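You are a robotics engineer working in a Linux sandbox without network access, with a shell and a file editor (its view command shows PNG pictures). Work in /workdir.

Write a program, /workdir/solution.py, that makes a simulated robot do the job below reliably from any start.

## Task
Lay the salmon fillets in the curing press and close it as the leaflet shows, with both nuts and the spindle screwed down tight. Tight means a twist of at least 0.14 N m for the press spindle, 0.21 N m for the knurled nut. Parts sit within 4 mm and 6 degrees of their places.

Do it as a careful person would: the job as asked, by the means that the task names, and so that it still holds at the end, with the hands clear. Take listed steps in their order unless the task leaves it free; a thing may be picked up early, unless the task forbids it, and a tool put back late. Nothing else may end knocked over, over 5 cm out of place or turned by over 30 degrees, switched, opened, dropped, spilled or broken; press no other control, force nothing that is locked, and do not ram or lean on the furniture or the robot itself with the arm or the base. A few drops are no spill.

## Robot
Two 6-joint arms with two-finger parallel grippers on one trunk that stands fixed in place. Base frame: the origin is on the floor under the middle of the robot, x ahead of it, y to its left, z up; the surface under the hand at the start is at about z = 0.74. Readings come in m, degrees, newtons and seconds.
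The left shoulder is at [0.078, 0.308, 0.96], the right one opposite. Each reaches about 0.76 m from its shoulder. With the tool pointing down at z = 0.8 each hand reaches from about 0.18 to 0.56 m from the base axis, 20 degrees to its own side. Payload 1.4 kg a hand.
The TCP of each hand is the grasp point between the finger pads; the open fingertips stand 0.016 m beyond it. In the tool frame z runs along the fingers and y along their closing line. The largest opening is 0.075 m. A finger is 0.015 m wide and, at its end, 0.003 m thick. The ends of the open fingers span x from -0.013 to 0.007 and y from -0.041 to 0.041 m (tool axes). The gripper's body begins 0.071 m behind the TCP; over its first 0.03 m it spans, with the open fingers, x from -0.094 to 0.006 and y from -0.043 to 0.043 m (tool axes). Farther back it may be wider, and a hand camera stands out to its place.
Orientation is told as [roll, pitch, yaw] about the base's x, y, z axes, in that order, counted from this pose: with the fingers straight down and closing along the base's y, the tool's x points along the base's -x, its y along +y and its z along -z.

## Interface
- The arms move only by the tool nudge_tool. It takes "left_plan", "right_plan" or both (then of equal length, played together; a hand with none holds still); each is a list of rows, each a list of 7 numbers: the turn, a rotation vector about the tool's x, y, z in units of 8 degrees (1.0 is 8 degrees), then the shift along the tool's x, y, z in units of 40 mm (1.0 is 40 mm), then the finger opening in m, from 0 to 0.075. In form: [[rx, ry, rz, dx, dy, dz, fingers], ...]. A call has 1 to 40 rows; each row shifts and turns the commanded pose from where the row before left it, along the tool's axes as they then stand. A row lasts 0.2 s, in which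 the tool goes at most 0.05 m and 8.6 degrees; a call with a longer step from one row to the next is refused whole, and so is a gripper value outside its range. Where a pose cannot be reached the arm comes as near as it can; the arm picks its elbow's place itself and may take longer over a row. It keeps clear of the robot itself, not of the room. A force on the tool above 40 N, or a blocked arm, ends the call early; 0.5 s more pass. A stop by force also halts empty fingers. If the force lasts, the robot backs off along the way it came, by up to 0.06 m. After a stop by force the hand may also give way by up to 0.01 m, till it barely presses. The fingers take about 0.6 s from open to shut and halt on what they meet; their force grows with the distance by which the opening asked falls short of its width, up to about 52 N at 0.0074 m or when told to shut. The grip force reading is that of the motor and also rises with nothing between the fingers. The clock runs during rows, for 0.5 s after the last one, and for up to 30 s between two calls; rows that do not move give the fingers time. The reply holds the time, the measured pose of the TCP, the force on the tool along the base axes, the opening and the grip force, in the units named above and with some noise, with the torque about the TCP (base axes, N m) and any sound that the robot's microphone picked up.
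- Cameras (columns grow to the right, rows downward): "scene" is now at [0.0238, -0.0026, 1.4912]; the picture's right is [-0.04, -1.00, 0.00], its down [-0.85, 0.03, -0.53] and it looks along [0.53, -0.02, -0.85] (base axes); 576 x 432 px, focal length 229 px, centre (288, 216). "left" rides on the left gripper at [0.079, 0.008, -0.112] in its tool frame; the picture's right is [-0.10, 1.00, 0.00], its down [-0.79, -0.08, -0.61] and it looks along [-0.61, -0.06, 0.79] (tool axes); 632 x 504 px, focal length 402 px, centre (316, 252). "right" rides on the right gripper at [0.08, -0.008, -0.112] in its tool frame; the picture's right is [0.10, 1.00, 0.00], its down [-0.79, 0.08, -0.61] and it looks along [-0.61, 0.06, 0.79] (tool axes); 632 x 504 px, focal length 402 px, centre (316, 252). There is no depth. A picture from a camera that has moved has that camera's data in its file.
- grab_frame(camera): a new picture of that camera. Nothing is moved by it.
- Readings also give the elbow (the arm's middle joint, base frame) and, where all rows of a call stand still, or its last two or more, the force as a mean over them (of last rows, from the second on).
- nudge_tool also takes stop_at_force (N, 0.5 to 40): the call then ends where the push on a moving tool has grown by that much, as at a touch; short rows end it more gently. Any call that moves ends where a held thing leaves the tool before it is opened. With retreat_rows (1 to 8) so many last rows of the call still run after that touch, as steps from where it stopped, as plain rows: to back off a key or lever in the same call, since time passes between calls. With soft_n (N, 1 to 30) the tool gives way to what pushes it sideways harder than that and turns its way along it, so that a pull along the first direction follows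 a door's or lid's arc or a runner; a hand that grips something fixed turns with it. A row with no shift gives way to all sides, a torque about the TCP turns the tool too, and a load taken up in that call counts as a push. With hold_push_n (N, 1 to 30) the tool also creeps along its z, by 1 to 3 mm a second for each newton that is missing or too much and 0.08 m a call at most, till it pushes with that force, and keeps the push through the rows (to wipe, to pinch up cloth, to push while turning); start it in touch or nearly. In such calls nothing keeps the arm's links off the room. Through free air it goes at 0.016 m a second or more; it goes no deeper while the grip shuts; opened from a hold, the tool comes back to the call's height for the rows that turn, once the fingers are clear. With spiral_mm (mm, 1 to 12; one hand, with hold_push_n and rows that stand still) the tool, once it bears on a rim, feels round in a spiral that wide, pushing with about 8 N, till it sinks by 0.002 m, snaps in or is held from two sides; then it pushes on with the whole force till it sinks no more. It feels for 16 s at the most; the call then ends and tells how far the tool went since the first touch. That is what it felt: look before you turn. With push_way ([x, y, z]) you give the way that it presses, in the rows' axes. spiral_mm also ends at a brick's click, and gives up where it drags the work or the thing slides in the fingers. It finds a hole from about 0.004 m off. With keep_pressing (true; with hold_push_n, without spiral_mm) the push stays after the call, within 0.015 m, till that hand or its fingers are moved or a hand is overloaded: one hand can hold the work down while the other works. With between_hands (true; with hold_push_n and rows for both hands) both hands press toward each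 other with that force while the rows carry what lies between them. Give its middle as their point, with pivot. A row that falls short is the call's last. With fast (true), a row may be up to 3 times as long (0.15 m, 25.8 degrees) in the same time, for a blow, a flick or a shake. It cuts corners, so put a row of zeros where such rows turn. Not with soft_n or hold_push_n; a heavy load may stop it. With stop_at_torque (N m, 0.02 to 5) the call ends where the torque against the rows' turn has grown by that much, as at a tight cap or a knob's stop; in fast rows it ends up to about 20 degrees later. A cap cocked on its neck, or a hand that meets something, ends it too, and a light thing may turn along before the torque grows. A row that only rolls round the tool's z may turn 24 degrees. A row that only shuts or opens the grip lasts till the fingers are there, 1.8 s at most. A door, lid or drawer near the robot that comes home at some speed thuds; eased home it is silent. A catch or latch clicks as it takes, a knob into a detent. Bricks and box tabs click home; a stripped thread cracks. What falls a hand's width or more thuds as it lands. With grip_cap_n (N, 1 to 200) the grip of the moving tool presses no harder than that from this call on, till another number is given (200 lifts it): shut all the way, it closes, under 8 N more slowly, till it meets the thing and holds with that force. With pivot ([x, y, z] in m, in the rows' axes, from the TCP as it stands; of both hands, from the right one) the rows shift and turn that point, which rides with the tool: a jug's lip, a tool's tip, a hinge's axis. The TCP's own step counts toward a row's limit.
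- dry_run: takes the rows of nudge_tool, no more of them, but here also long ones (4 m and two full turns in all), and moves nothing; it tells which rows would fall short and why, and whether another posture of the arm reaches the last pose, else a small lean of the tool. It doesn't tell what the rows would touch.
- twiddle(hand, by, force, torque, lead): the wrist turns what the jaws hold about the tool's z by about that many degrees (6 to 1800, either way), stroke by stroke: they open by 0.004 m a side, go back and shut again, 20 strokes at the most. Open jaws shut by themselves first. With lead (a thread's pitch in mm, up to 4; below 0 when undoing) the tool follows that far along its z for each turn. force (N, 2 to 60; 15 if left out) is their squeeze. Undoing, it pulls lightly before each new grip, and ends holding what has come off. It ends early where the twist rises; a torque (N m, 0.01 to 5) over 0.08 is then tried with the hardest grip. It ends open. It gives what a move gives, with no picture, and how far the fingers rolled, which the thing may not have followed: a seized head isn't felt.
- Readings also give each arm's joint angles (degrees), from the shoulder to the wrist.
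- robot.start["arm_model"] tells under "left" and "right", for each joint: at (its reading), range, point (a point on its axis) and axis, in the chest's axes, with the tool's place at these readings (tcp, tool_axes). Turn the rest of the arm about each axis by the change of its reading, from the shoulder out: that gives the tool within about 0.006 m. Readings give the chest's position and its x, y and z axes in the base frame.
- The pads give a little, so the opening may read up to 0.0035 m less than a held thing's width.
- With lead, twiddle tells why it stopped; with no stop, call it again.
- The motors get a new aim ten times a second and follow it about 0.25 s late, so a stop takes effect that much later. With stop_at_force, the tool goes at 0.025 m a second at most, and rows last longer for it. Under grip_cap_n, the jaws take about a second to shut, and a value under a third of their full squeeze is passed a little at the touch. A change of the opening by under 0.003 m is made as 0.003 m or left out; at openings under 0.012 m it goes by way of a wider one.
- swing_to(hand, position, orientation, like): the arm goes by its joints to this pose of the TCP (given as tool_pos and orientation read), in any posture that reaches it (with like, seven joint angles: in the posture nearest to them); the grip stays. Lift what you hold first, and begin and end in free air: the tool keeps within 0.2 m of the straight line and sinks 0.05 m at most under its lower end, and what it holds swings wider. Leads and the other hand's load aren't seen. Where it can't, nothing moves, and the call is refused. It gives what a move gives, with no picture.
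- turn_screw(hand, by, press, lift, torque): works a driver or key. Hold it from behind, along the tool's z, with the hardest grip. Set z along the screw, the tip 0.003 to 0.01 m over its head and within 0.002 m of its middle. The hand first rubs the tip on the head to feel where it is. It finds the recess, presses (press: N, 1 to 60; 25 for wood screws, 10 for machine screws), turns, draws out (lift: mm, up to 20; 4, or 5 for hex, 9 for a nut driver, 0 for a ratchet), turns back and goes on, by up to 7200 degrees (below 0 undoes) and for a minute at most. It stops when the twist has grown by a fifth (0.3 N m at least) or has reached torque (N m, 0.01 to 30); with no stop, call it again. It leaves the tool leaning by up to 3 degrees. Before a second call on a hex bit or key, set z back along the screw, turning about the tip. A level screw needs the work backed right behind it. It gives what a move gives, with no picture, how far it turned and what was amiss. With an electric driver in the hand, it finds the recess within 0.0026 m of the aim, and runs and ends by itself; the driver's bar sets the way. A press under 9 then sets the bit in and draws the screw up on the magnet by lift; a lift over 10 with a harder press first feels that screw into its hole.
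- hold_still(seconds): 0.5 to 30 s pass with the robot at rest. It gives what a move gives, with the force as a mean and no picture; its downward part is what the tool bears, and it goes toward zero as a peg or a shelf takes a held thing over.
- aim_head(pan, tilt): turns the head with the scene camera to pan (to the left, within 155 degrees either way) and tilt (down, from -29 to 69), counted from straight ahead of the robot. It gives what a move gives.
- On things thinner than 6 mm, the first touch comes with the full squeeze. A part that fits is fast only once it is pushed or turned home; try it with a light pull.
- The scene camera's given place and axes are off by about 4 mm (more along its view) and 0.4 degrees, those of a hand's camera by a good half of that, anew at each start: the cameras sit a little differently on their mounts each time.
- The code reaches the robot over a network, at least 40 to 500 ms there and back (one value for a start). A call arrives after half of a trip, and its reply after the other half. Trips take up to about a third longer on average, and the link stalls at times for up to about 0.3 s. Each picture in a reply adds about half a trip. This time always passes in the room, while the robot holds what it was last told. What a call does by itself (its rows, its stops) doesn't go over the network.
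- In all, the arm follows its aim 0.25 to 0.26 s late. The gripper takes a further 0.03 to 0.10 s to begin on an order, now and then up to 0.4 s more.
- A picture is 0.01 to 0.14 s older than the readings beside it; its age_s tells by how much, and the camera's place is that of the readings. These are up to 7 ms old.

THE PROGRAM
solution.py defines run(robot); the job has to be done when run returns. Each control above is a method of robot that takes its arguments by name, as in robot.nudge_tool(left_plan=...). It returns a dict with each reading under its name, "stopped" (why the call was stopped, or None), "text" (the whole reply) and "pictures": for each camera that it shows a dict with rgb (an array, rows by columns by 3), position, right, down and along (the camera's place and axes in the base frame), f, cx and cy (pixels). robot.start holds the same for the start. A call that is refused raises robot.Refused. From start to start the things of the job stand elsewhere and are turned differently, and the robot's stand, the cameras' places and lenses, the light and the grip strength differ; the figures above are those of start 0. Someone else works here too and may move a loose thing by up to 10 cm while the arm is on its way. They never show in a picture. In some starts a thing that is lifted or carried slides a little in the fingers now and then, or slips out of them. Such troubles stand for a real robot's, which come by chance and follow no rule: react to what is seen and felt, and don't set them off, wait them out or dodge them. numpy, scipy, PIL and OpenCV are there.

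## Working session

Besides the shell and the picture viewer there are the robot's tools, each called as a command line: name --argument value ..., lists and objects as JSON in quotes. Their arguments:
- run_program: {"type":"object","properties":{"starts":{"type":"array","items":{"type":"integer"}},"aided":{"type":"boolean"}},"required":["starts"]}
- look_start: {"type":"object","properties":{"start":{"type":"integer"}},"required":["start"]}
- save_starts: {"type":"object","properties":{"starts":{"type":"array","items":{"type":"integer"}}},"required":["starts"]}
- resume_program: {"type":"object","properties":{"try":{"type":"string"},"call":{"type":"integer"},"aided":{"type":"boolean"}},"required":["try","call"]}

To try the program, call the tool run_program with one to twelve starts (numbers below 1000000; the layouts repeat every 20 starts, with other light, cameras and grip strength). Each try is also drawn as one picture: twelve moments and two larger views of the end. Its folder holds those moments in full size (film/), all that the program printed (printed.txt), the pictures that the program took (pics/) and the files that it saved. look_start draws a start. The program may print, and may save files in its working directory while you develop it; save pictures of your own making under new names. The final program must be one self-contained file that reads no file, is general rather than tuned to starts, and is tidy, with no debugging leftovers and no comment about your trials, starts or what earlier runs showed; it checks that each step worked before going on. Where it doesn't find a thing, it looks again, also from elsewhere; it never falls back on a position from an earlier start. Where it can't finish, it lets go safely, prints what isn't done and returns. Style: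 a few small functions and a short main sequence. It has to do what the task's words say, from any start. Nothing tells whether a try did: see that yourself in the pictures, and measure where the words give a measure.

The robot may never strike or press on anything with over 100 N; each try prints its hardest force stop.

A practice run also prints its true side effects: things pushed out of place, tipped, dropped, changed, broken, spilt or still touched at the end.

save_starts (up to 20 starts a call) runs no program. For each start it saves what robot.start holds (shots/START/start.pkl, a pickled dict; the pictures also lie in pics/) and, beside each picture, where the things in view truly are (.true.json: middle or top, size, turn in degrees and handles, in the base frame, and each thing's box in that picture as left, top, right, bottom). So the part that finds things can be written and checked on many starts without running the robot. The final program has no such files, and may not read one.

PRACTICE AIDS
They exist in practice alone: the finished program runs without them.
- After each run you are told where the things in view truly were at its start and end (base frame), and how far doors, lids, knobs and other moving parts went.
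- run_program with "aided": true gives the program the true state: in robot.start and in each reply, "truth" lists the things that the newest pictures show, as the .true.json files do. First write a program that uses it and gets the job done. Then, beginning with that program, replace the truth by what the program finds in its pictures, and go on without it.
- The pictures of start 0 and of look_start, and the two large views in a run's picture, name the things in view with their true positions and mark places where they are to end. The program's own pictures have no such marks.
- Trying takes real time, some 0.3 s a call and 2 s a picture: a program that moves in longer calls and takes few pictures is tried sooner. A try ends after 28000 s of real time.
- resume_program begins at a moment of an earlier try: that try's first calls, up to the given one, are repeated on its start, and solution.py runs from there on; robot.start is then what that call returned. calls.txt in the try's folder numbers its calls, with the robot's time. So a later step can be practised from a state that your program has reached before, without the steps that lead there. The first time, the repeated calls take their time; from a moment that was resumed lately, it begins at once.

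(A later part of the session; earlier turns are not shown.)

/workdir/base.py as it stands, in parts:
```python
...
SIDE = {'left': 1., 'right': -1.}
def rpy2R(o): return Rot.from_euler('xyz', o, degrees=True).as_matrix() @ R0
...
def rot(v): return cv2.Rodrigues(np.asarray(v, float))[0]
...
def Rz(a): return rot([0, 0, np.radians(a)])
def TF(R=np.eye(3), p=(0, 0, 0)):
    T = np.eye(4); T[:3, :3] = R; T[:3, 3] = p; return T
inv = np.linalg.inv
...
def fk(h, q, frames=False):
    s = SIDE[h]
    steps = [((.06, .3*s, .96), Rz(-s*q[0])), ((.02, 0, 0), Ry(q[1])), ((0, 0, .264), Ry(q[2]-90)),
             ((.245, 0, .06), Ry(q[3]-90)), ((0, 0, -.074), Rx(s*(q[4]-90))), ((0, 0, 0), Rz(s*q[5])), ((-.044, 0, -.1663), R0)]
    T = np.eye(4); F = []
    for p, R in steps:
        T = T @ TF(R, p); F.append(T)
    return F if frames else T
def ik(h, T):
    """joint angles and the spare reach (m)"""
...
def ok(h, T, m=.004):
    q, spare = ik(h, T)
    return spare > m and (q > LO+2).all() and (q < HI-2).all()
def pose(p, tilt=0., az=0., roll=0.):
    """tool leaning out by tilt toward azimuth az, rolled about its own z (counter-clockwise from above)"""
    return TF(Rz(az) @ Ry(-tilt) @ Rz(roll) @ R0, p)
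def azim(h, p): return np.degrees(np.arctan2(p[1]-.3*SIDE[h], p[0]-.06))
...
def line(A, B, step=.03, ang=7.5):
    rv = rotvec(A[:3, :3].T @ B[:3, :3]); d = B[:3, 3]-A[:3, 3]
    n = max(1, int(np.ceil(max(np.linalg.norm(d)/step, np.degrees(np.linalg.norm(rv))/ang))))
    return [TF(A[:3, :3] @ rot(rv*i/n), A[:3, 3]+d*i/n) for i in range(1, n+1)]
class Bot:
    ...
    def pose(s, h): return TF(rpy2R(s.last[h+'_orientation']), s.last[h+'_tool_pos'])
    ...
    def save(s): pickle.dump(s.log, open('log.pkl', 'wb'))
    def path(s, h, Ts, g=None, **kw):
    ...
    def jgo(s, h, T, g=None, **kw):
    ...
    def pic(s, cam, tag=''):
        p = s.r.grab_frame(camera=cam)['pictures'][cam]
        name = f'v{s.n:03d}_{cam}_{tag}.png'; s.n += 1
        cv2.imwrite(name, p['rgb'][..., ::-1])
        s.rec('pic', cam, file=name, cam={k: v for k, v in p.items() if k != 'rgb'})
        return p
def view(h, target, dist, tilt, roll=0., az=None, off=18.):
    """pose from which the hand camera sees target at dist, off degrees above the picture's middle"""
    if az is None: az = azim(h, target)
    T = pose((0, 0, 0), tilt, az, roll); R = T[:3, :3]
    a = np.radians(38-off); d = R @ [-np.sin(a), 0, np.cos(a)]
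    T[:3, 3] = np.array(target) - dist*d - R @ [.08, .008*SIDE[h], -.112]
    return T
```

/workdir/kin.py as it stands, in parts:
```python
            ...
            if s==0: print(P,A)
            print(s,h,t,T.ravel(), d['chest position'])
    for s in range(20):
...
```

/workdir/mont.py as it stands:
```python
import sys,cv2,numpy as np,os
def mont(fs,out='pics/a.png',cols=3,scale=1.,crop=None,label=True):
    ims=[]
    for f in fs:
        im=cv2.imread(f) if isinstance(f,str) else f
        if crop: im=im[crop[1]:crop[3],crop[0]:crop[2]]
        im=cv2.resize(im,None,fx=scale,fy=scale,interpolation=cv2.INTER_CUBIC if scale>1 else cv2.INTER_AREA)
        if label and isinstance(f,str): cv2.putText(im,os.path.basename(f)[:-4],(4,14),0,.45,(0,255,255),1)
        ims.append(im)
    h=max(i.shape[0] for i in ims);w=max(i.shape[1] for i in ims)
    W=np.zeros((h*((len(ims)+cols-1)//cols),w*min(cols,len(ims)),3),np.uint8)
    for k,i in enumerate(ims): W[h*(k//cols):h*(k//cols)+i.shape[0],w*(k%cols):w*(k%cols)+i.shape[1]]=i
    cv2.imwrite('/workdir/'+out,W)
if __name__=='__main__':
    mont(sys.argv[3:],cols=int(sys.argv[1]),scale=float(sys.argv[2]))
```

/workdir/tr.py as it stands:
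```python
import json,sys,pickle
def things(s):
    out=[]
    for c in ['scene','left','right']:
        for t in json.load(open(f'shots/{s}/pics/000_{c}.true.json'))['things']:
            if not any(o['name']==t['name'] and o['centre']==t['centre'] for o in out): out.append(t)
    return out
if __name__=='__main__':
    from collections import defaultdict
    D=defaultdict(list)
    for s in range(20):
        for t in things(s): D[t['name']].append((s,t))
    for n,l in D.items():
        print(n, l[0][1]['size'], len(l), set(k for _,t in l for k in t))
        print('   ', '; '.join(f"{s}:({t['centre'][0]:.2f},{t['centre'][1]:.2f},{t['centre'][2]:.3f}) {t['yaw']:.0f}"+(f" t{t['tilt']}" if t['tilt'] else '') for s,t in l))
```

View /workdir/pics/a.png

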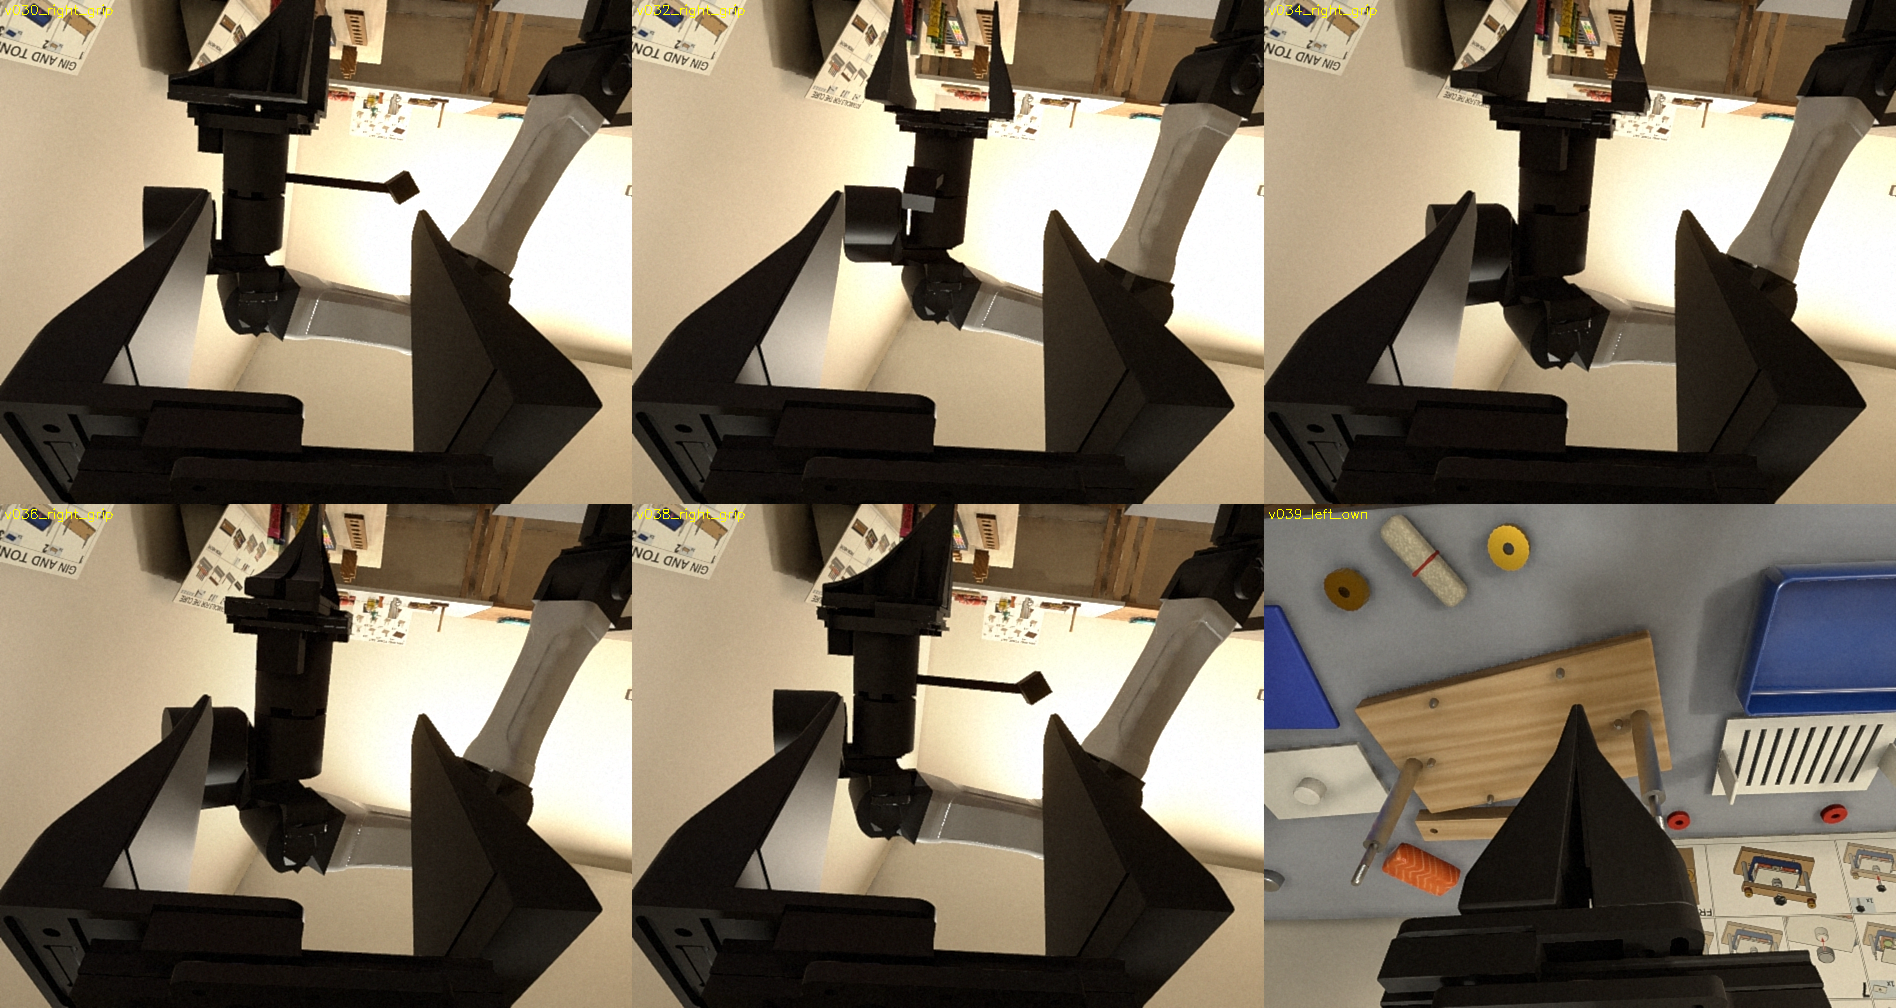

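```bash
cd /workdir
cat > vis.py <<'E'
from base import *
from scipy import ndimage as ndi
def rect(a, b, r=0., x=0., y=0.):
    if not r: return np.array([[a, b], [-a, b], [-a, -b], [a, -b]])/2 + [x, y]
    t = np.radians(np.linspace(0, 90, 7))
    return np.vstack([np.c_[np.cos(t+k*np.pi/2), np.sin(t+k*np.pi/2)]*r + c for k, c in enumerate(rect(a-2*r, b-2*r, 0, x, y))])
def disc(d, x=0., y=0., n=36):
    t = np.arange(n)*2*np.pi/n
    return np.c_[np.cos(t), np.sin(t)]*d/2 + [x, y]
class Shape:
    """pieces: (outline, z0, z1, kind) in mm; kind has s (solid), t (top rim), b (bottom rim), v (sides), h (hole)"""
    def __init__(s, pieces, counts=None):
        P, D, N1, N2, S, I = [], [], [], [], [], []
        s.solids = []; s.counts = []; ci = iter(counts) if counts else None
        def add(a, b, n1, n2, smooth, k):
            L = np.linalg.norm(b-a); n = next(ci) if ci else max(1, int(round(L/.002))); s.counts.append(n)
            P.extend(a+(b-a)*((np.arange(n)+.5)/n)[:, None]); D.extend([(b-a)/L]*n); N1.extend([n1]*n); N2.extend([n2]*n); S.extend([smooth]*n); I.extend([k]*n)
        up = np.array([0, 0, 1.])
        for k, (poly, z0, z1, kind) in enumerate(pieces):
            poly, z0, z1 = poly/1000, z0/1000, z1/1000
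            e = np.roll(poly, -1, 0)-poly; n = np.c_[e[:, 1], -e[:, 0], 0*e[:, 0]]/np.linalg.norm(e, axis=1)[:, None]
            if 's' in kind:
                c = np.r_[poly.mean(0), (z0+z1)/2]
                s.solids.append((np.vstack([n, up, -up]), np.r_[(n[:, :2]*poly).sum(1), z1, -z0], c, np.hypot(np.linalg.norm(poly-c[:2], axis=1).max(), (z1-z0)/2)))
            for i, a in enumerate(poly):
                b = a+e[i]
                if 't' in kind or 'h' in kind: add(np.r_[a, z1], np.r_[b, z1], up, up if 'h' in kind else n[i], False, k)
                if 'b' in kind: add(np.r_[a, z0], np.r_[b, z0], -up, n[i], False, k)
                if 'v' in kind: add(np.r_[a, z0], np.r_[a, z1], n[i-1], n[i], n[i-1] @ n[i] > .8, k)
        s.P, s.D, s.N1, s.N2, s.S, s.I = map(np.array, (P, D, N1, N2, S, I))
def app(T, P): return P @ T[:3, :3].T + T[:3, 3]
def hidden(eye, P, shape):
    """which of the points (part's frame) the part hides from the eye"""
    out = np.zeros(len(P), bool); V = P-eye; L = np.linalg.norm(V, axis=1); V = V/L[:, None]
    for n, d, c, r in shape.solids:
        k = np.flatnonzero(np.linalg.norm(np.cross(V, c-eye), axis=1) < r)
        if not len(k): continue
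        den = V[k] @ n.T + 1e-12; t = (d-.0003-n @ eye)/den
        t0 = np.where(den < 0, t, 0).max(1); t1 = np.where(den > 0, t, 9).min(1)
        out[k] |= t0 < np.minimum(t1, L[k]-.0005)
    return out
class Pic:
    def __init__(s, rgb, cam, mask=None):
        s.rgb, s.f, s.c = rgb, cam['f'], np.array([cam['cx'], cam['cy']])-.5
        U, _, Vt = np.linalg.svd(np.c_[cam['right'], cam['down'], cam['along']])
        s.T = TF(U @ Vt, cam['position'])
        g = cv2.GaussianBlur(np.log(rgb.astype(np.float32)+25), (0, 0), .8)
        m = g.mean(2, keepdims=True); s.img = m+(g-m)*2
        s.free = np.ones(rgb.shape[:2], np.uint8) if mask is None else mask
    def uv(s, X): return X[..., :2]/np.maximum(X[..., 2:], .01)*s.f+s.c
    def clear(s, u):
        i = np.round(u).astype(int); H, W = s.free.shape
        k = (i[:, 0] > 2) & (i[:, 0] < W-3) & (i[:, 1] > 2) & (i[:, 1] < H-3)
        k[k] = s.free[i[k, 1], i[k, 0]] > 0
        return k
    def seen(s, shape, C, others=()):
        """indices of edge points in view; C: the part in the camera's frame"""
        eye = inv(C)[:3, 3]; V = eye-shape.P
        a, b = (V*shape.N1).sum(1) > 0, (V*shape.N2).sum(1) > 0
        X = app(C, shape.P)
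        k = np.flatnonzero(np.where(shape.S, a != b, a | b) & (X[:, 2] > .03) & s.clear(s.uv(X)))
        for sh, Co in [(shape, C), *others]:
            Ci = inv(Co); k = k[~hidden(Ci[:3, 3], app(Ci, X[k]), sh)]
        return k
    def project(s, shape, C, k):
        X = app(C, shape.P[k]); u = s.uv(X); t = s.uv(X+shape.D[k] @ C[:3, :3].T*1e-4)-u
        l = np.linalg.norm(t, axis=1)[:, None]+1e-9
        return u, t[:, ::-1]*[1, -1]/l
    def edges(s, u, n, reach):
        """offset along n to the likeliest edge, and its strength"""
        d = np.arange(-reach-1, reach+1.01, .5); t = n[:, ::-1]*[1, -1]
        prof = 0
        for o in (-1, 0, 1):
            g = (u[:, None]+n[:, None]*d[:, None]+t[:, None]*o).astype(np.float32)
            prof = prof+cv2.remap(s.img, g[..., 0], g[..., 1], cv2.INTER_LINEAR, borderMode=cv2.BORDER_REPLICATE)/3
        G = np.sqrt(((prof[:, 2:]-prof[:, :-2])**2).mean(2)); d = d[1:-1]
        peak = (G[:, 1:-1] >= G[:, 2:]) & (G[:, 1:-1] > G[:, :-2])
        sc = peak*np.sqrt(G[:, 1:-1])*np.exp(-.5*(d[1:-1]/(.7*reach))**2)
        j = sc.argmax(1)+1; i = np.arange(len(u))
        a, b, c = G[i, j-1], G[i, j], G[i, j+1]
        return d[j]+.25*(a-c)/np.minimum(a-2*b+c, -1e-9)*(sc.max(1) > 0), b*(sc.max(1) > 0)
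def twist(x): return TF(rot(x[3:]), x[:3])
GEO = dict(bt=16, px=120, pd=20, ph=126, sd=8, gx=58, gy=64, ge=97, gd=7, gh=24, dr=10, dw=4, r0=8, r1=12, sw=6, sp=16, sl=88, tw=36, tt=4, tx=84,
           pt=6, bd=28, hd=9, cd=12, kd=9, nd=8, bl=280, bw=150, ml=272, mw=38, mh=20, pl=156, pw=104, kD=28, nD=30, cD=37, lD=41.5, pH=164, pB=26, dl=184, dW=118, dh=36, rl=172, rw=106, rh=58, kh=9, nh=16, ch=16, lh=10)
def pieces(g):
    g = type('G', (), g)
    return {
 'press base': [(rect(g.bl, g.bw), 0, g.bt, 'stbv')]+[p for s in (-1, 1) for p in [(disc(g.pd, s*g.px), g.bt, g.ph, 'stbv'), (disc(g.sd, s*g.px, n=24), g.ph, g.pH, 'stv')]]
    + [(disc(g.gd, x, y, 16), g.bt, g.gh, 'sbv') for s in (-1, 1) for x, y in ((s*g.ge, 0), (s*g.gx, g.gy), (s*g.gx, -g.gy))],
 'curing dish': [(rect(g.dl, g.dW, g.dr), 0, g.dh, 'stv'), (rect(g.dl-2*g.dw, g.dW-2*g.dw, g.dr-g.dw), 0, g.dh, 'h')],
 'drain rack': [(rect(g.rl, g.rw), g.r0, g.r1, 'st')]+[(rect(g.sw, g.sl, 0, i*g.sp), 0, g.r1, 'h') for i in range(-4, 5)]+[(rect(g.tt, g.tw, 0, s*g.tx), g.r1, g.rh, 'stv') for s in (-1, 1)],
 'press plate': [(rect(g.pl, g.pw), 0, g.pt, 'stbv'), (disc(g.bd), g.pt, g.pB, 'stbv')],
 'press beam': [(rect(g.ml, g.mw), 0, g.mh, 'stbv'), (disc(g.cd), 0, g.mh, 'h')]+[(disc(g.hd, s*g.px, n=24), 0, g.mh, 'h') for s in (-1, 1)],
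 'collar': [(disc(g.kD), 0, g.kh, 'stbv'), (disc(g.kd, n=24), 0, g.kh, 'h')],
 'knurled nut': [(disc(g.nD), 0, g.nh, 'stbv'), (disc(g.nd, n=24), 0, g.nh, 'h')],
 'thrust cap': [(disc(g.cD), 0, g.ch, 'stbv')],
 'lemon slice': [(disc(g.lD), 0, g.lh, 'stbv')], 'cucumber slice': [(disc(g.lD), 0, g.lh, 'stbv')],
    }
def draw(pic, items, im=None, S=1, col=(0, 255, 0)):
    if im is None: im = cv2.resize(pic.rgb[..., ::-1], None, fx=S, fy=S, interpolation=cv2.INTER_CUBIC)
    for i, (sh, C) in enumerate(items):
        k = pic.seen(sh, C, items[:i]+items[i+1:])
        for u in pic.project(sh, C, k)[0]:
            x, y = np.round((u+.5)*S-.5).astype(int); im[y, x] = col
    return im
def loadlog(run):
    out = []
    for e in pickle.load(open(f'{run}/log.pkl', 'rb')):
        if e['kind'] == 'pic':
            p = Pic(cv2.imread(f"{run}/{e['file']}")[..., ::-1].copy(), e['cam']); p.e = e; p.h = e['h']; p.name = e['file']; out.append(p)
    return out
E
cat > t1.py <<'E'
from vis import *
from tr import things
from mont import mont
pics=loadlog('runs/005_start3')
SH={k:Shape(v) for k,v in pieces(GEO).items()}
obj=[(SH[t['name']],TF(Rz(t['yaw']),[*t['centre'][:2],t['foot_top_z'][0]])) for t in things(3) if t['name'] in SH]
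mont([draw(p,[(s,inv(p.T)@T) for s,T in obj]) for p in [pics[i] for i in (8,10,12,16,23,29)]])
for p in pics[8:12]+pics[20:23]:
    T=TF(rpy2R(p.e['last'][p.h+'_orientation']),p.e['last'][p.h+'_tool_pos']); print((inv(T)@p.T)[:3].ravel())
E
python3 t1.py
```

```text
[-0.0977 -0.7941 -0.5999  0.0817  0.9952 -0.0773 -0.0598  0.009   0.0011 -0.6029  0.7978 -0.1133]
[-0.0955 -0.7654 -0.6365  0.0765  0.9954 -0.0753 -0.0589  0.0084 -0.0029 -0.6392  0.7691 -0.1074]
[-0.0975 -0.7884 -0.6074  0.08    0.9952 -0.0763 -0.0607  0.0092  0.0015 -0.6104  0.7921 -0.1119]
[-0.0954 -0.7567 -0.6467  0.0753  0.9954 -0.0752 -0.0589  0.0086 -0.0041 -0.6494  0.7605 -0.1059]
[ 0.0976 -0.7823 -0.6153  0.0788  0.9952  0.0778  0.059  -0.007   0.0017 -0.6181  0.7861 -0.1106]
[ 0.098  -0.7893 -0.6062  0.0801  0.9952  0.0787  0.0585 -0.0075  0.0015 -0.609   0.7932 -0.1124]
[ 0.0964 -0.7869 -0.6095  0.0799  0.9953  0.0771  0.058  -0.0085  0.0013 -0.6122  0.7907 -0.1116]
```

View /workdir/pics/a.png

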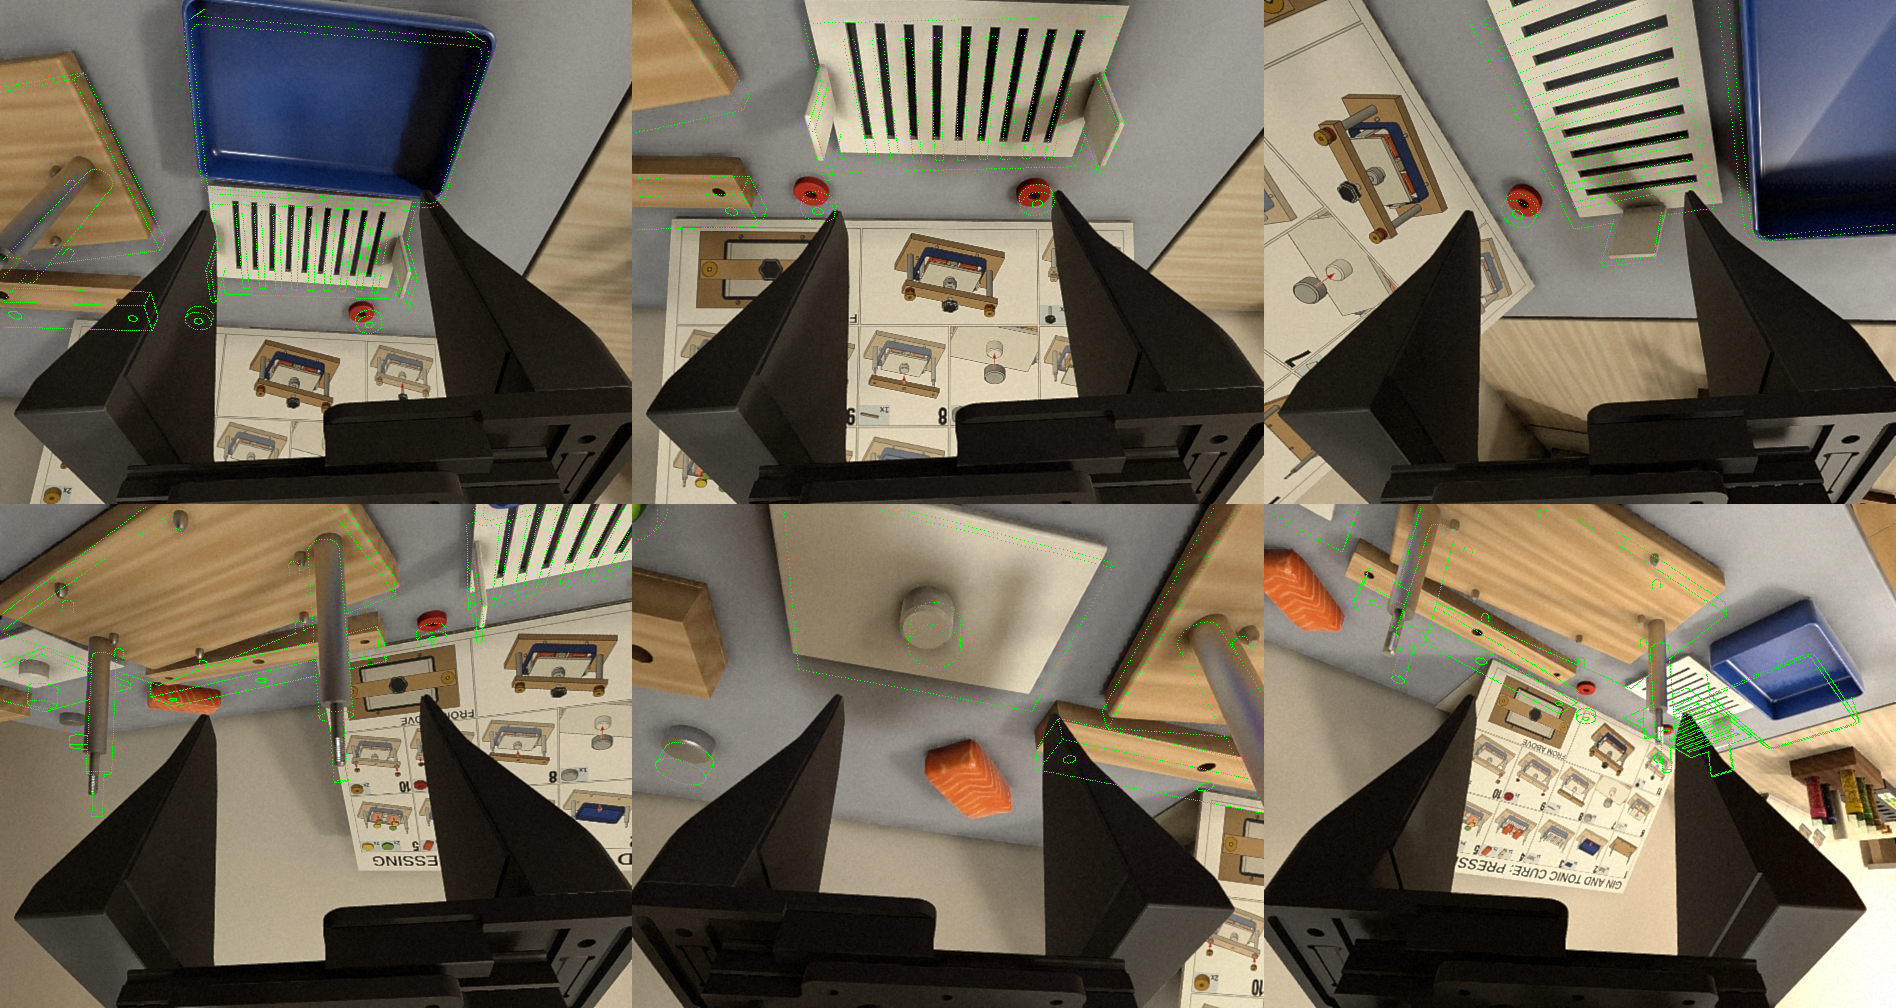

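```bash
cd /workdir; cat > main0.py <<'E'
def still(b,h,n=4): b.path(h,[b.cmd[h]]*n)
def calposes(h, seed=1):
    rng=np.random.default_rng(seed); out=[]
    while len(out)<22:
        tgt=np.array([.50,.05,.77]) if (h=='right' or rng.random()<.5) else np.array([.52,.33,.76])
        if h=='right' and rng.random()<.4: tgt=np.array([.56,-.16,.75])
        T=view(h,tgt,rng.uniform(.24,.42),rng.uniform(-10,40),rng.uniform(-100,100),az=azim(h,tgt)+rng.uniform(-60,60),off=rng.uniform(8,18))
        pts=[T@[*p,1] for p in ((0,0,.016),(0,.04,.016),(0,-.04,.016),(.09,0,-.112),(-.09,0,-.07))]
        if ok(h,T,.01) and min(p[2] for p in pts)>(.935 if abs(T[1,3]-.05)<.27 else .86) and abs(ik(h,T)[0][4]-90)<40: out.append(T)
    return out
def run(robot):
    b = Bot(robot)
    try:
        for h in SIDE:
            s=SIDE[h]
            b.jgo(h, pose([.55,.30*s,1.1], 60)); still(b,h)
            for g in (.075,.06,.045,.03,.015,0.):
                b.path(h,[b.cmd[h]]*6,g); b.pic(h,'fing')
            b.jgo(h, pose([.30,.40*s,1.03], 10), .075)
        for h in SIDE:
            s=SIDE[h]
            b.jgo(h, pose([.40,.25*s,.98], 10))
            for i in range(5): still(b,h,1)
            q=ik(h,b.cmd[h])[0]
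            for j in range(6):
                for d in [1,1,1,1,1,-1,-1,-1,-1,-1,-1,-1,1,1]:
                    q[j]+=d*(.3 if j<3 else .8); T=fk(h,q); b.path(h,[T]*4)
            for T in calposes(h):
                up=b.cmd[h].copy()
                Ts=[fk(h,ik(h,up)[0]+(ik(h,T)[0]-ik(h,up)[0])*t) for t in np.linspace(0,1,20)]
                if min(min((X@[*p,1])[2] for p in ((0,.04,.016),(0,-.04,.016),(.09,0,-.112))) for X in Ts)<.925:
                    for X in (up,T):
                        q=ik(h,X)[0]; q[1]-=15; q[2]-=0; b.jgo(h,fk(h,q))
                b.jgo(h,T); still(b,h,6); b.pic(h,'cal')
            q=ik(h,b.cmd[h])[0]; q[1]-=15; b.jgo(h,fk(h,q))
            b.jgo(h, pose([.28,.43*s,1.03], 10))
        b.jgo('right', view('right',(.36,.13,1.02),.33,75,0,az=82,off=19))
        for roll,g in ((0,.075),(90,.075),(-90,.075),(-90,0.)):
            b.jgo('left', pose([.36,.13,1.0],0,0,roll), g); still(b,'left'); b.pic('right','grip')
    finally: b.save()
E
cat base.py main0.py > solution.py; python3 -c "
from solution import *
print(ok('right',view('right',(.36,.13,1.02),.33,75,0,az=82,off=19)),view('right',(.36,.13,1.02),.33,75,0,az=82,off=19))
for h in SIDE:
  print(ok(h,pose([.55,.30*SIDE[h],1.1], 60)), ok(h,pose([.28,.43*SIDE[h],1.03], 10)),ok(h,pose([.40,.25*SIDE[h],.98], 10)))
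  for T in calposes(h): print(T[:3,3],ik(h,T)[0].round())
"
```

```text
True [[-0.036  -0.9903  0.1344  0.3242]
 [-0.2563  0.1392  0.9565 -0.0672]
 [-0.9659  0.     -0.2588  1.0453]
 [ 0.      0.      0.      1.    ]]
True True True
[0.4451 0.341  0.9239] [  4.  18.  99.  49. 101. -58.]
[0.4512 0.4173 0.9733] [-16.  19.  83.  67.  76. -97.]
[0.4561 0.1032 0.9626] [ 33.  30.  71.  66.  95. -67.]
[0.3953 0.1432 0.9841] [16. 16. 87. 61. 72.  9.]
[0.4463 0.3325 0.9313] [  5.  14. 103.  46. 100. -67.]
[0.4122 0.0085 0.9672] [36. 40. 53. 79. 94. 69.]
[0.3475 0.3417 0.8931] [ -3. -11. 138.  22.  93. -26.]
[0.5157 0.3622 0.9097] [  -3.   37.   72.   69.   89. -114.]
[0.338  0.3731 0.9353] [-13. -12. 127.  39.  83. -41.]
[0.4587 0.2351 0.9778] [ 4. 30. 67. 78. 91. 65.]
[0.42   0.3694 0.9687] [ -7.  12.  94.  59.  86. -54.]
[0.3591 0.0344 1.0115] [37. 17. 78. 68. 93. 65.]
[0.3845 0.3406 0.9986] [-9. 18. 78. 79. 84. -7.]
[0.4271 0.4002 0.9095] [ -15.   -0.  129.   21.   77. -110.]
[ 0.4371 -0.0007  0.9747] [33. 42. 50. 80. 89. 90.]
[0.3762 0.4504 0.9525] [ -30.  -10.  128.   34.   68. -116.]
[0.4232 0.3244 0.9808] [-3. 20. 79. 70. 89. -6.]
[0.3906 0.0122 0.9661] [38. 41. 52. 82. 94. 57.]
[0.4159 0.1947 0.9925] [-1. 25. 80. 71. 52. 14.]
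[0.4013 0.197  0.9612] [ 19.   4. 106.  53. 109.  81.]
[0.4729 0.3414 0.9529] [ -2.  43.  52.  84.  91. -31.]
[0.3883 0.0912 0.9926] [31. 33. 58. 84. 89. 11.]
True True True
[ 0.3673 -0.0631  0.9679] [30. 18. 88. 56. 75. 12.]
[ 0.5121 -0.2484  0.9454] [ 10.  38.  61.  73.  86. -69.]
[0.3985 0.0408 0.9814] [43. 42. 47. 76. 95. 54.]
[ 0.3602 -0.2212  0.941 ] [  8.  -5. 120.  39.  79.   6.]
[ 0.457  -0.2664  0.9877] [  9.  16.  85.  62.  87. -64.]
[ 0.4912 -0.2253  0.9011] [ 16.  32.  82.  54.  95. -55.]
[ 0.5218 -0.2307  0.904 ] [ 14.  43.  62.  68.  91. -67.]
[0.324  0.0745 0.9716] [ 56.  12. 102.  36. 108. 108.]
[ 0.463  -0.1289  0.9673] [ 22.  21.  84.  56.  73. -75.]
[ 0.4453 -0.1959  0.972 ] [17. 35. 59. 81. 92. -9.]
[ 0.4155 -0.0896  0.9817] [ 38.   5. 107.  36.  93. -82.]
[0.4161 0.0301 0.9732] [36. 35. 63. 64. 85. 70.]
[ 0.474  -0.253   0.9268] [-4. 31. 80. 57. 61. -5.]
[ 0.489  -0.2547  0.9135] [  6.  18. 102.  38.  76. -83.]
[ 0.4333 -0.1688  0.9809] [18. 32. 62. 79. 91. 12.]
[ 0.4356 -0.199   0.971 ] [13. 33. 64. 79. 84.  2.]
[ 0.4368 -0.1452  0.9593] [ 16.  21.  85.  58.  63. -49.]
[0.378  0.0854 0.9831] [ 47.  28.  73.  57.  94. 102.]
[ 0.4767 -0.0842  1.0004] [ 29.  34.  55.  75.  81. -78.]
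[ 0.4158 -0.0266  0.97  ] [ 48.  26.  80.  54. 107. -60.]
[ 0.5361 -0.2389  0.916 ] [ 11.  39.  67.  64.  86. -89.]
[ 0.551  -0.2575  0.9092] [  8.  48.  53.  74.  85. -91.]
```

run_program --starts '[3,23]'

```text
start 3: the program ran to its end; ended at 645 s after 403 calls; force stops 0; side effects: none; picture: runs/006_start3/film.png
truly, at the start (base frame, m): press base middle [0.517, 0.053, 0.822], turned -79.0 degrees; curing dish middle [0.435, 0.352, 0.758], turned -92.0 degrees; drain rack middle [0.568, 0.343, 0.769], turned -90.0 degrees; salmon fillet middle [0.743, -0.125, 0.753], turned 132.0 degrees; lemon slice middle [0.458, -0.331, 0.753], turned 6.0 degrees; cucumber slice middle [0.469, -0.446, 0.745], turned -91.0 degrees; salmon fillet middle [0.403, -0.2, 0.761], turned 73.0 degrees; lemon slice middle [0.384, -0.429, 0.745], turned 82.0 degrees; cucumber slice middle [0.553, -0.355, 0.745], turned -49.0 degrees; juniper sachet middle [0.353, 0.006, 0.749], turned -57.0 degrees; press plate middle [0.579, -0.201, 0.753], turned -87.0 degrees; thrust cap middle [0.766, -0.368, 0.748], turned 156.0 degrees; press beam middle [0.652, 0.04, 0.75], turned -90.0 degrees; collar middle [0.664, 0.408, 0.744], turned -109.0 degrees; collar middle [0.666, 0.223, 0.744], turned -115.0 degrees; press spindle middle [0.615, -0.434, 0.756], turned 0.0 degrees
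truly, at the end (base frame, m): press base middle [0.517, 0.053, 0.822], turned -79.0 degrees; curing dish middle [0.435, 0.352, 0.758], turned -92.0 degrees; drain rack middle [0.568, 0.343, 0.769], turned -90.0 degrees; salmon fillet middle [0.743, -0.125, 0.753], turned 132.0 degrees; lemon slice middle [0.458, -0.331, 0.753], turned 6.0 degrees; salmon fillet middle [0.403, -0.2, 0.761], turned 73.0 degrees; lemon slice middle [0.384, -0.429, 0.745], turned 82.0 degrees; cucumber slice middle [0.553, -0.355, 0.745], turned -49.0 degrees; juniper sachet middle [0.353, 0.006, 0.749], turned -57.0 degrees; press plate middle [0.579, -0.201, 0.753], turned -87.0 degrees; thrust cap middle [0.766, -0.368, 0.748], turned 156.0 degrees; press beam middle [0.652, 0.04, 0.75], turned -90.0 degrees; collar middle [0.666, 0.223, 0.744], turned -115.0 degrees; press spindle middle [0.615, -0.434, 0.756], turned 0.0 degrees; knurled nut middle [0.346, 0.072, 0.748], turned -55.0 degrees; knurled nut middle [0.368, -0.062, 0.748], turned 78.0 degrees

start 23: the program ran to its end; ended at 584 s after 403 calls; force stops 0; side effects: none; picture: runs/006_start23/film.png
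truly, at the start (base frame, m): press base middle [0.517, 0.053, 0.822], turned -79.0 degrees; curing dish middle [0.435, 0.352, 0.758], turned -92.0 degrees; drain rack middle [0.568, 0.343, 0.769], turned -90.0 degrees; salmon fillet middle [0.743, -0.125, 0.753], turned 132.0 degrees; lemon slice middle [0.458, -0.331, 0.753], turned 6.0 degrees; cucumber slice middle [0.469, -0.446, 0.745], turned -91.0 degrees; salmon fillet middle [0.403, -0.2, 0.761], turned 73.0 degrees; lemon slice middle [0.384, -0.429, 0.745], turned 82.0 degrees; juniper sachet middle [0.353, 0.006, 0.749], turned -57.0 degrees; press plate middle [0.579, -0.201, 0.753], turned -87.0 degrees; thrust cap middle [0.766, -0.368, 0.748], turned 156.0 degrees; press beam middle [0.652, 0.04, 0.75], turned -90.0 degrees; collar middle [0.664, 0.408, 0.744], turned -109.0 degrees; collar middle [0.666, 0.223, 0.744], turned -115.0 degrees; press spindle middle [0.615, -0.434, 0.756], turned 0.0 degrees; knurled nut middle [0.346, 0.072, 0.748], turned -55.0 degrees
truly, at the end (base frame, m): press base middle [0.517, 0.053, 0.822], turned -79.0 degrees; curing dish middle [0.435, 0.352, 0.758], turned -92.0 degrees; drain rack middle [0.568, 0.343, 0.769], turned -90.0 degrees; salmon fillet middle [0.743, -0.125, 0.753], turned 132.0 degrees; lemon slice middle [0.458, -0.331, 0.753], turned 6.0 degrees; salmon fillet middle [0.403, -0.2, 0.761], turned 73.0 degrees; lemon slice middle [0.384, -0.429, 0.745], turned 82.0 degrees; cucumber slice middle [0.553, -0.355, 0.745], turned -49.0 degrees; juniper sachet middle [0.353, 0.006, 0.749], turned -57.0 degrees; press plate middle [0.579, -0.201, 0.753], turned -87.0 degrees; thrust cap middle [0.766, -0.368, 0.748], turned 156.0 degrees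; press beam middle [0.652, 0.04, 0.75], turned -90.0 degrees; collar middle [0.666, 0.223, 0.744], turned -115.0 degrees; press spindle middle [0.615, -0.434, 0.756], turned 0.0 degrees; knurled nut middle [0.346, 0.072, 0.748], turned -55.0 degrees; knurled nut middle [0.368, -0.062, 0.748], turned 78.0 degrees
```

```bash
cd /workdir; cat > t2.py <<'E'
from vis import *
import sys
for run in ('runs/006_start3','runs/006_start23'):
  L=pickle.load(open(run+'/log.pkl','rb'))
  for h in SIDE:
    M=[e for e in L if e['kind']=='move' and e['h']==h]
    def qq(e): return ik(h,e['cmd'][h])[0], ik(h,TF(rpy2R(e['last'][h+'_orientation']),e['last'][h+'_tool_pos']))[0]
    print(run,h)
    if run.endswith('t3') and h=='left':
      for e in M[9:15]: c,m=qq(e); print(e['last']['time'],(m-c).round(2), e['last'][h+'_force'], e['last'][h+'_wrist_torque'])
    c0=qq(M[14])[0]
    for j in range(6):
        print(j,'meas',' '.join(f'{(qq(e)[1]-c0)[j]:5.2f}' for e in M[14+14*j:15+14*j+14]))
    print('cmd   ',' '.join(f'{(qq(e)[0]-c0)[5]:5.2f}' for e in M[14+14*5:15+14*5+14]))
    E=np.array([qq(L[i-1])[1]-qq(L[i-1])[0] for i,e in enumerate(L) if e['kind']=='pic' and e['h']==h and 'cal' in e['file']])
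    if run.endswith('t3'): print(E.T.round(1))
E
python3 t2.py
```

```text
runs/006_start3 left
46.2 [-0.24 -0.02 -0.15  0.79 -0.63 -1.41] [-3.9, 0.4, -1.8] [-0.01, 0.05, -0.05]
47.1 [-0.11 -0.04 -0.08  0.59 -0.25 -0.49] [-4.4, 1.0, -1.8] [-0.03, 0.05, -0.06]
48.1 [-0.11 -0.04 -0.08  0.59 -0.25 -0.49] [-5.1, 0.8, -1.9] [-0.07, 0.06, -0.03]
49.1 [-0.11 -0.04 -0.08  0.59 -0.25 -0.49] [-4.6, 0.8, -2.0] [-0.01, 0.05, -0.02]
50.0 [-0.11 -0.04 -0.08  0.59 -0.25 -0.49] [-5.3, 1.1, -2.8] [-0.01, 0.06, -0.02]
51.0 [-0.11 -0.04 -0.08  0.59 -0.25 -0.49] [-4.3, 0.7, -1.9] [-0.02, 0.06, -0.05]
0 meas -0.11  0.01  0.27  0.75  0.95  1.27  1.13  0.99  0.60  0.26  0.05 -0.28 -0.55 -0.40 -0.12
1 meas  0.02  0.29  0.24  0.79  0.87  1.40  1.36  1.27  1.13  0.93  0.50  0.16 -0.02 -0.13  0.06
2 meas  0.06  0.47  0.79  1.20  1.32  1.89  1.87  1.04  1.01  0.60  0.37 -0.15 -0.52 -0.17  0.07
3 meas -0.16  0.02  1.36  2.06  2.63  3.74  3.67  2.28  1.66  0.92  0.13 -0.53 -1.25 -1.23 -0.42
4 meas -0.09  0.51  1.20  2.22  2.84  3.42  3.42  2.60  1.97  1.37  0.25 -0.33 -1.23 -1.03 -0.31
5 meas -0.08  0.36  1.04  1.94  2.71  3.53  3.47  2.84  2.13  1.54  0.22 -0.27 -0.97 -0.93 -0.31
cmd     0.00  0.80  1.60  2.40  3.20  4.00  3.20  2.40  1.60  0.80  0.00 -0.80 -1.60 -0.80  0.00
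[[ 0.1  0.2  0.   0.   0.1  0.1 -0.6 -0.2 -0.2 -0.1  0.2 -0.2 -0.3  0.  -0.2  0.1 -0.3 -0.  -0.1 -0.3 -0.2 -0.2]
 [-0.4 -0.4 -0.5  0.3 -0.7 -0.  -0.2 -0.4  0.2  0.3  0.4 -0.1 -0.4  0.1 -0.6 -0.2  0.  -0.6 -0.1  0.2 -0.3 -0.5]
 [ 0.2  0.2  0.7 -0.2  0.8 -0.1  0.2  0.3  0.  -0.7 -0.3 -0.5  0.4  0.1  0.7  0.5 -0.3  0.7  0.3 -0.   0.2  1.6]
 [-0.  -0.4 -0.2  0.5 -0.2 -0.   0.2 -0.1 -0.   0.1  0.4  0.3 -0.5  0.  -0.3 -0.   0.1 -0.5  0.   0.  -0.5 -0.7]
 [-0.2  0.2 -0.4  0.7 -0.2  0.4  0.   0.1  0.1 -0.2  0.3 -0.5  0.5  0.1 -0.2 -0.2 -0.2 -0.4  0.8 -0.4  0.1  0.2]
 [ 0.2  0.4 -0.3 -0.4  0.3 -0.2 -0.   0.2 -0.3 -0.4  0.3 -0.7  0.3  0.4 -0.4  0.3 -0.6 -0.5  0.4 -0.5  0.5 -0.9]]
runs/006_start3 right
0 meas -0.16  0.18  0.63  0.90  1.23  1.43  1.26  0.92  0.61  0.34 -0.00 -0.27 -0.45 -0.29 -0.10
1 meas -0.17  0.27  0.48  0.71  0.99  1.28  1.28  1.14  1.19  0.67  0.22 -0.08 -0.23 -0.23 -0.14
2 meas -0.11  0.14  0.49  0.86  1.37  1.37  1.21  0.91  0.24  0.34 -0.25 -0.14 -0.85 -0.34 -0.16
3 meas  0.26  0.31  0.96  2.38  2.61  3.14  3.16  2.72  2.55  1.32  0.80 -0.58 -1.08 -1.00 -0.20
4 meas -0.09  0.49  1.10  1.70  2.83  3.43  3.32  2.61  2.02  1.42  0.19 -0.40 -1.00 -0.95 -0.42
5 meas -0.13  0.47  0.95  2.03  2.46  3.67  3.51  3.02  2.16  1.50  0.43 -0.47 -1.12 -1.01 -0.49
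cmd     0.00  0.80  1.60  2.40  3.20  4.00  3.20  2.40  1.60  0.80  0.00 -0.80 -1.60 -0.80  0.00
[[-0.1 -0.1 -0.   0.  -0.3 -0.1  0.1  0.1 -0.2 -0.1 -0.1 -0.  -0.1 -0.3 -0.  -0.1  0.  -0.   0.1  0.  -0.  -0.1]
 [-0.2 -0.  -0.3  0.3  0.1 -0.2 -0.1  0.3 -0.1  0.2  0.6 -0.   0.1 -0.3 -0.1 -0.1  0.1 -0.1  0.1  0.4 -0.3 -0.4]
 [-0.   0.1  0.6 -0.5  0.1  0.5 -0.1 -0.3 -0.  -0.3 -0.3  0.2 -0.1  0.5 -0.3 -0.   0.2  0.3 -0.3 -0.3  0.5  0.3]
 [ 0.5 -0.6 -0.9  0.7  0.2  0.1  0.2  0.5 -0.5 -0.2  0.6 -0.6  0.7  0.3  0.5  0.3  0.1  0.1 -0.3  0.6  0.2  0.1]
 [ 0.7 -0.3 -0.4 -0.  -0.4 -0.4  0.3  0.1  0.3 -0.5 -0.5  0.3  0.3 -0.3 -0.3  0.4  0.7 -0.5  0.4 -0.8  0.4  0.2]
 [-0.6  0.6 -0.2  0.1  0.1 -0.4  0.4 -0.4  0.3 -0.5  0.4 -0.8  0.4 -0.  -0.5  0.7  0.6 -0.4  0.3 -0.3  0.4  0.1]]
runs/006_start23 left
0 meas -0.27  0.05  0.40  0.67  1.09  1.28  1.11  0.82  0.50  0.11 -0.16 -0.42 -0.57 -0.40 -0.15
1 meas  0.20  0.11  0.41  0.45  1.11  1.55  1.58  1.06  1.11  0.83  0.68  0.50 -0.01 -0.09 -0.02
2 meas  0.03  0.30  0.61  1.20  1.31  1.54  1.42  1.06  0.46  0.05 -0.37 -0.50 -0.43 -0.37 -0.12
3 meas  0.21  0.16  0.94  1.53  2.45  3.59  3.52  2.97  1.71  0.96  0.58 -0.37 -1.13 -1.06 -0.52
4 meas -0.13  0.42  1.12  1.85  2.64  3.42  3.45  2.79  2.22  1.31  0.37 -0.20 -1.12 -0.92 -0.21
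5 meas -0.08  0.45  0.94  2.01  2.50  3.59  3.47  3.05  2.37  1.13  0.42 -0.31 -1.00 -1.04 -0.32
cmd     0.00  0.80  1.60  2.40  3.20  4.00  3.20  2.40  1.60  0.80  0.00 -0.80 -1.60 -0.80  0.00
runs/006_start23 right
0 meas  0.21  0.49  0.86  0.99  1.22  1.38  1.16  0.99  0.72  0.48 -0.04 -0.32 -0.62 -0.43 -0.19
1 meas  0.06  0.11  0.45  0.76  1.40  1.77  1.50  1.29  1.20  0.70  0.61  0.25  0.15  0.15  0.17
2 meas -0.13  0.31  0.44  0.73  1.50  1.55  1.01  0.70  0.28  0.09  0.20 -0.37 -0.42 -0.08  0.21
3 meas -0.02  0.05  0.58  1.55  2.46  3.11  3.32  2.77  2.12  1.14  0.43 -0.53 -1.34 -1.28 -0.66
4 meas -0.14  0.37  0.88  1.89  2.39  3.38  3.37  2.58  1.84  1.16  0.45 -0.14 -1.35 -1.25 -0.67
5 meas  0.07  0.65  1.09  1.78  2.82  3.33  3.32  2.82  2.16  1.35  0.71 -0.33 -1.00 -0.93 -0.39
cmd     0.00  0.80  1.60  2.40  3.20  4.00  3.20  2.40  1.60  0.80  0.00 -0.80 -1.60 -0.80  0.00
```

```bash
cd /workdir; R=runs/006_start3; ls -l --time-style=full-iso $R/v000* $R/log.pkl runs/006_start23/v000* runs/006_start23/log.pkl runs/006_start23/film.png| cut -c30-; python3 - <<'E'
import cv2,glob,numpy as np
from mont import mont
R='runs/006_start3'
fs=sorted(glob.glob(R+'/v*fing*'))
gs=sorted(glob.glob(R+'/v*grip*'))
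def gam(f):
    im=(255*(cv2.imread(f)/255.)**.55).astype(np.uint8)
    for x in range(0,632,50): cv2.line(im,(x,0),(x,6),(0,0,255))
    for y in range(0,504,50): cv2.line(im,(0,y),(6,y),(0,0,255))
    return im
mont([gam(f) for f in [fs[0],fs[3],fs[5],gs[0],gs[1],gs[3]]])
E
```

```text
645 1970-01-01 00:00:00.000000000 +0000 runs/006_start23/film.png
092 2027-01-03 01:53:00.753107961 +0000 runs/006_start23/log.pkl
402 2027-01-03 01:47:29.913094007 +0000 runs/006_start23/v000_left_fing.png
351 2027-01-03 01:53:30.305109208 +0000 runs/006_start3/log.pkl
432 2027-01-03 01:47:30.789094044 +0000 runs/006_start3/v000_left_fing.png
```

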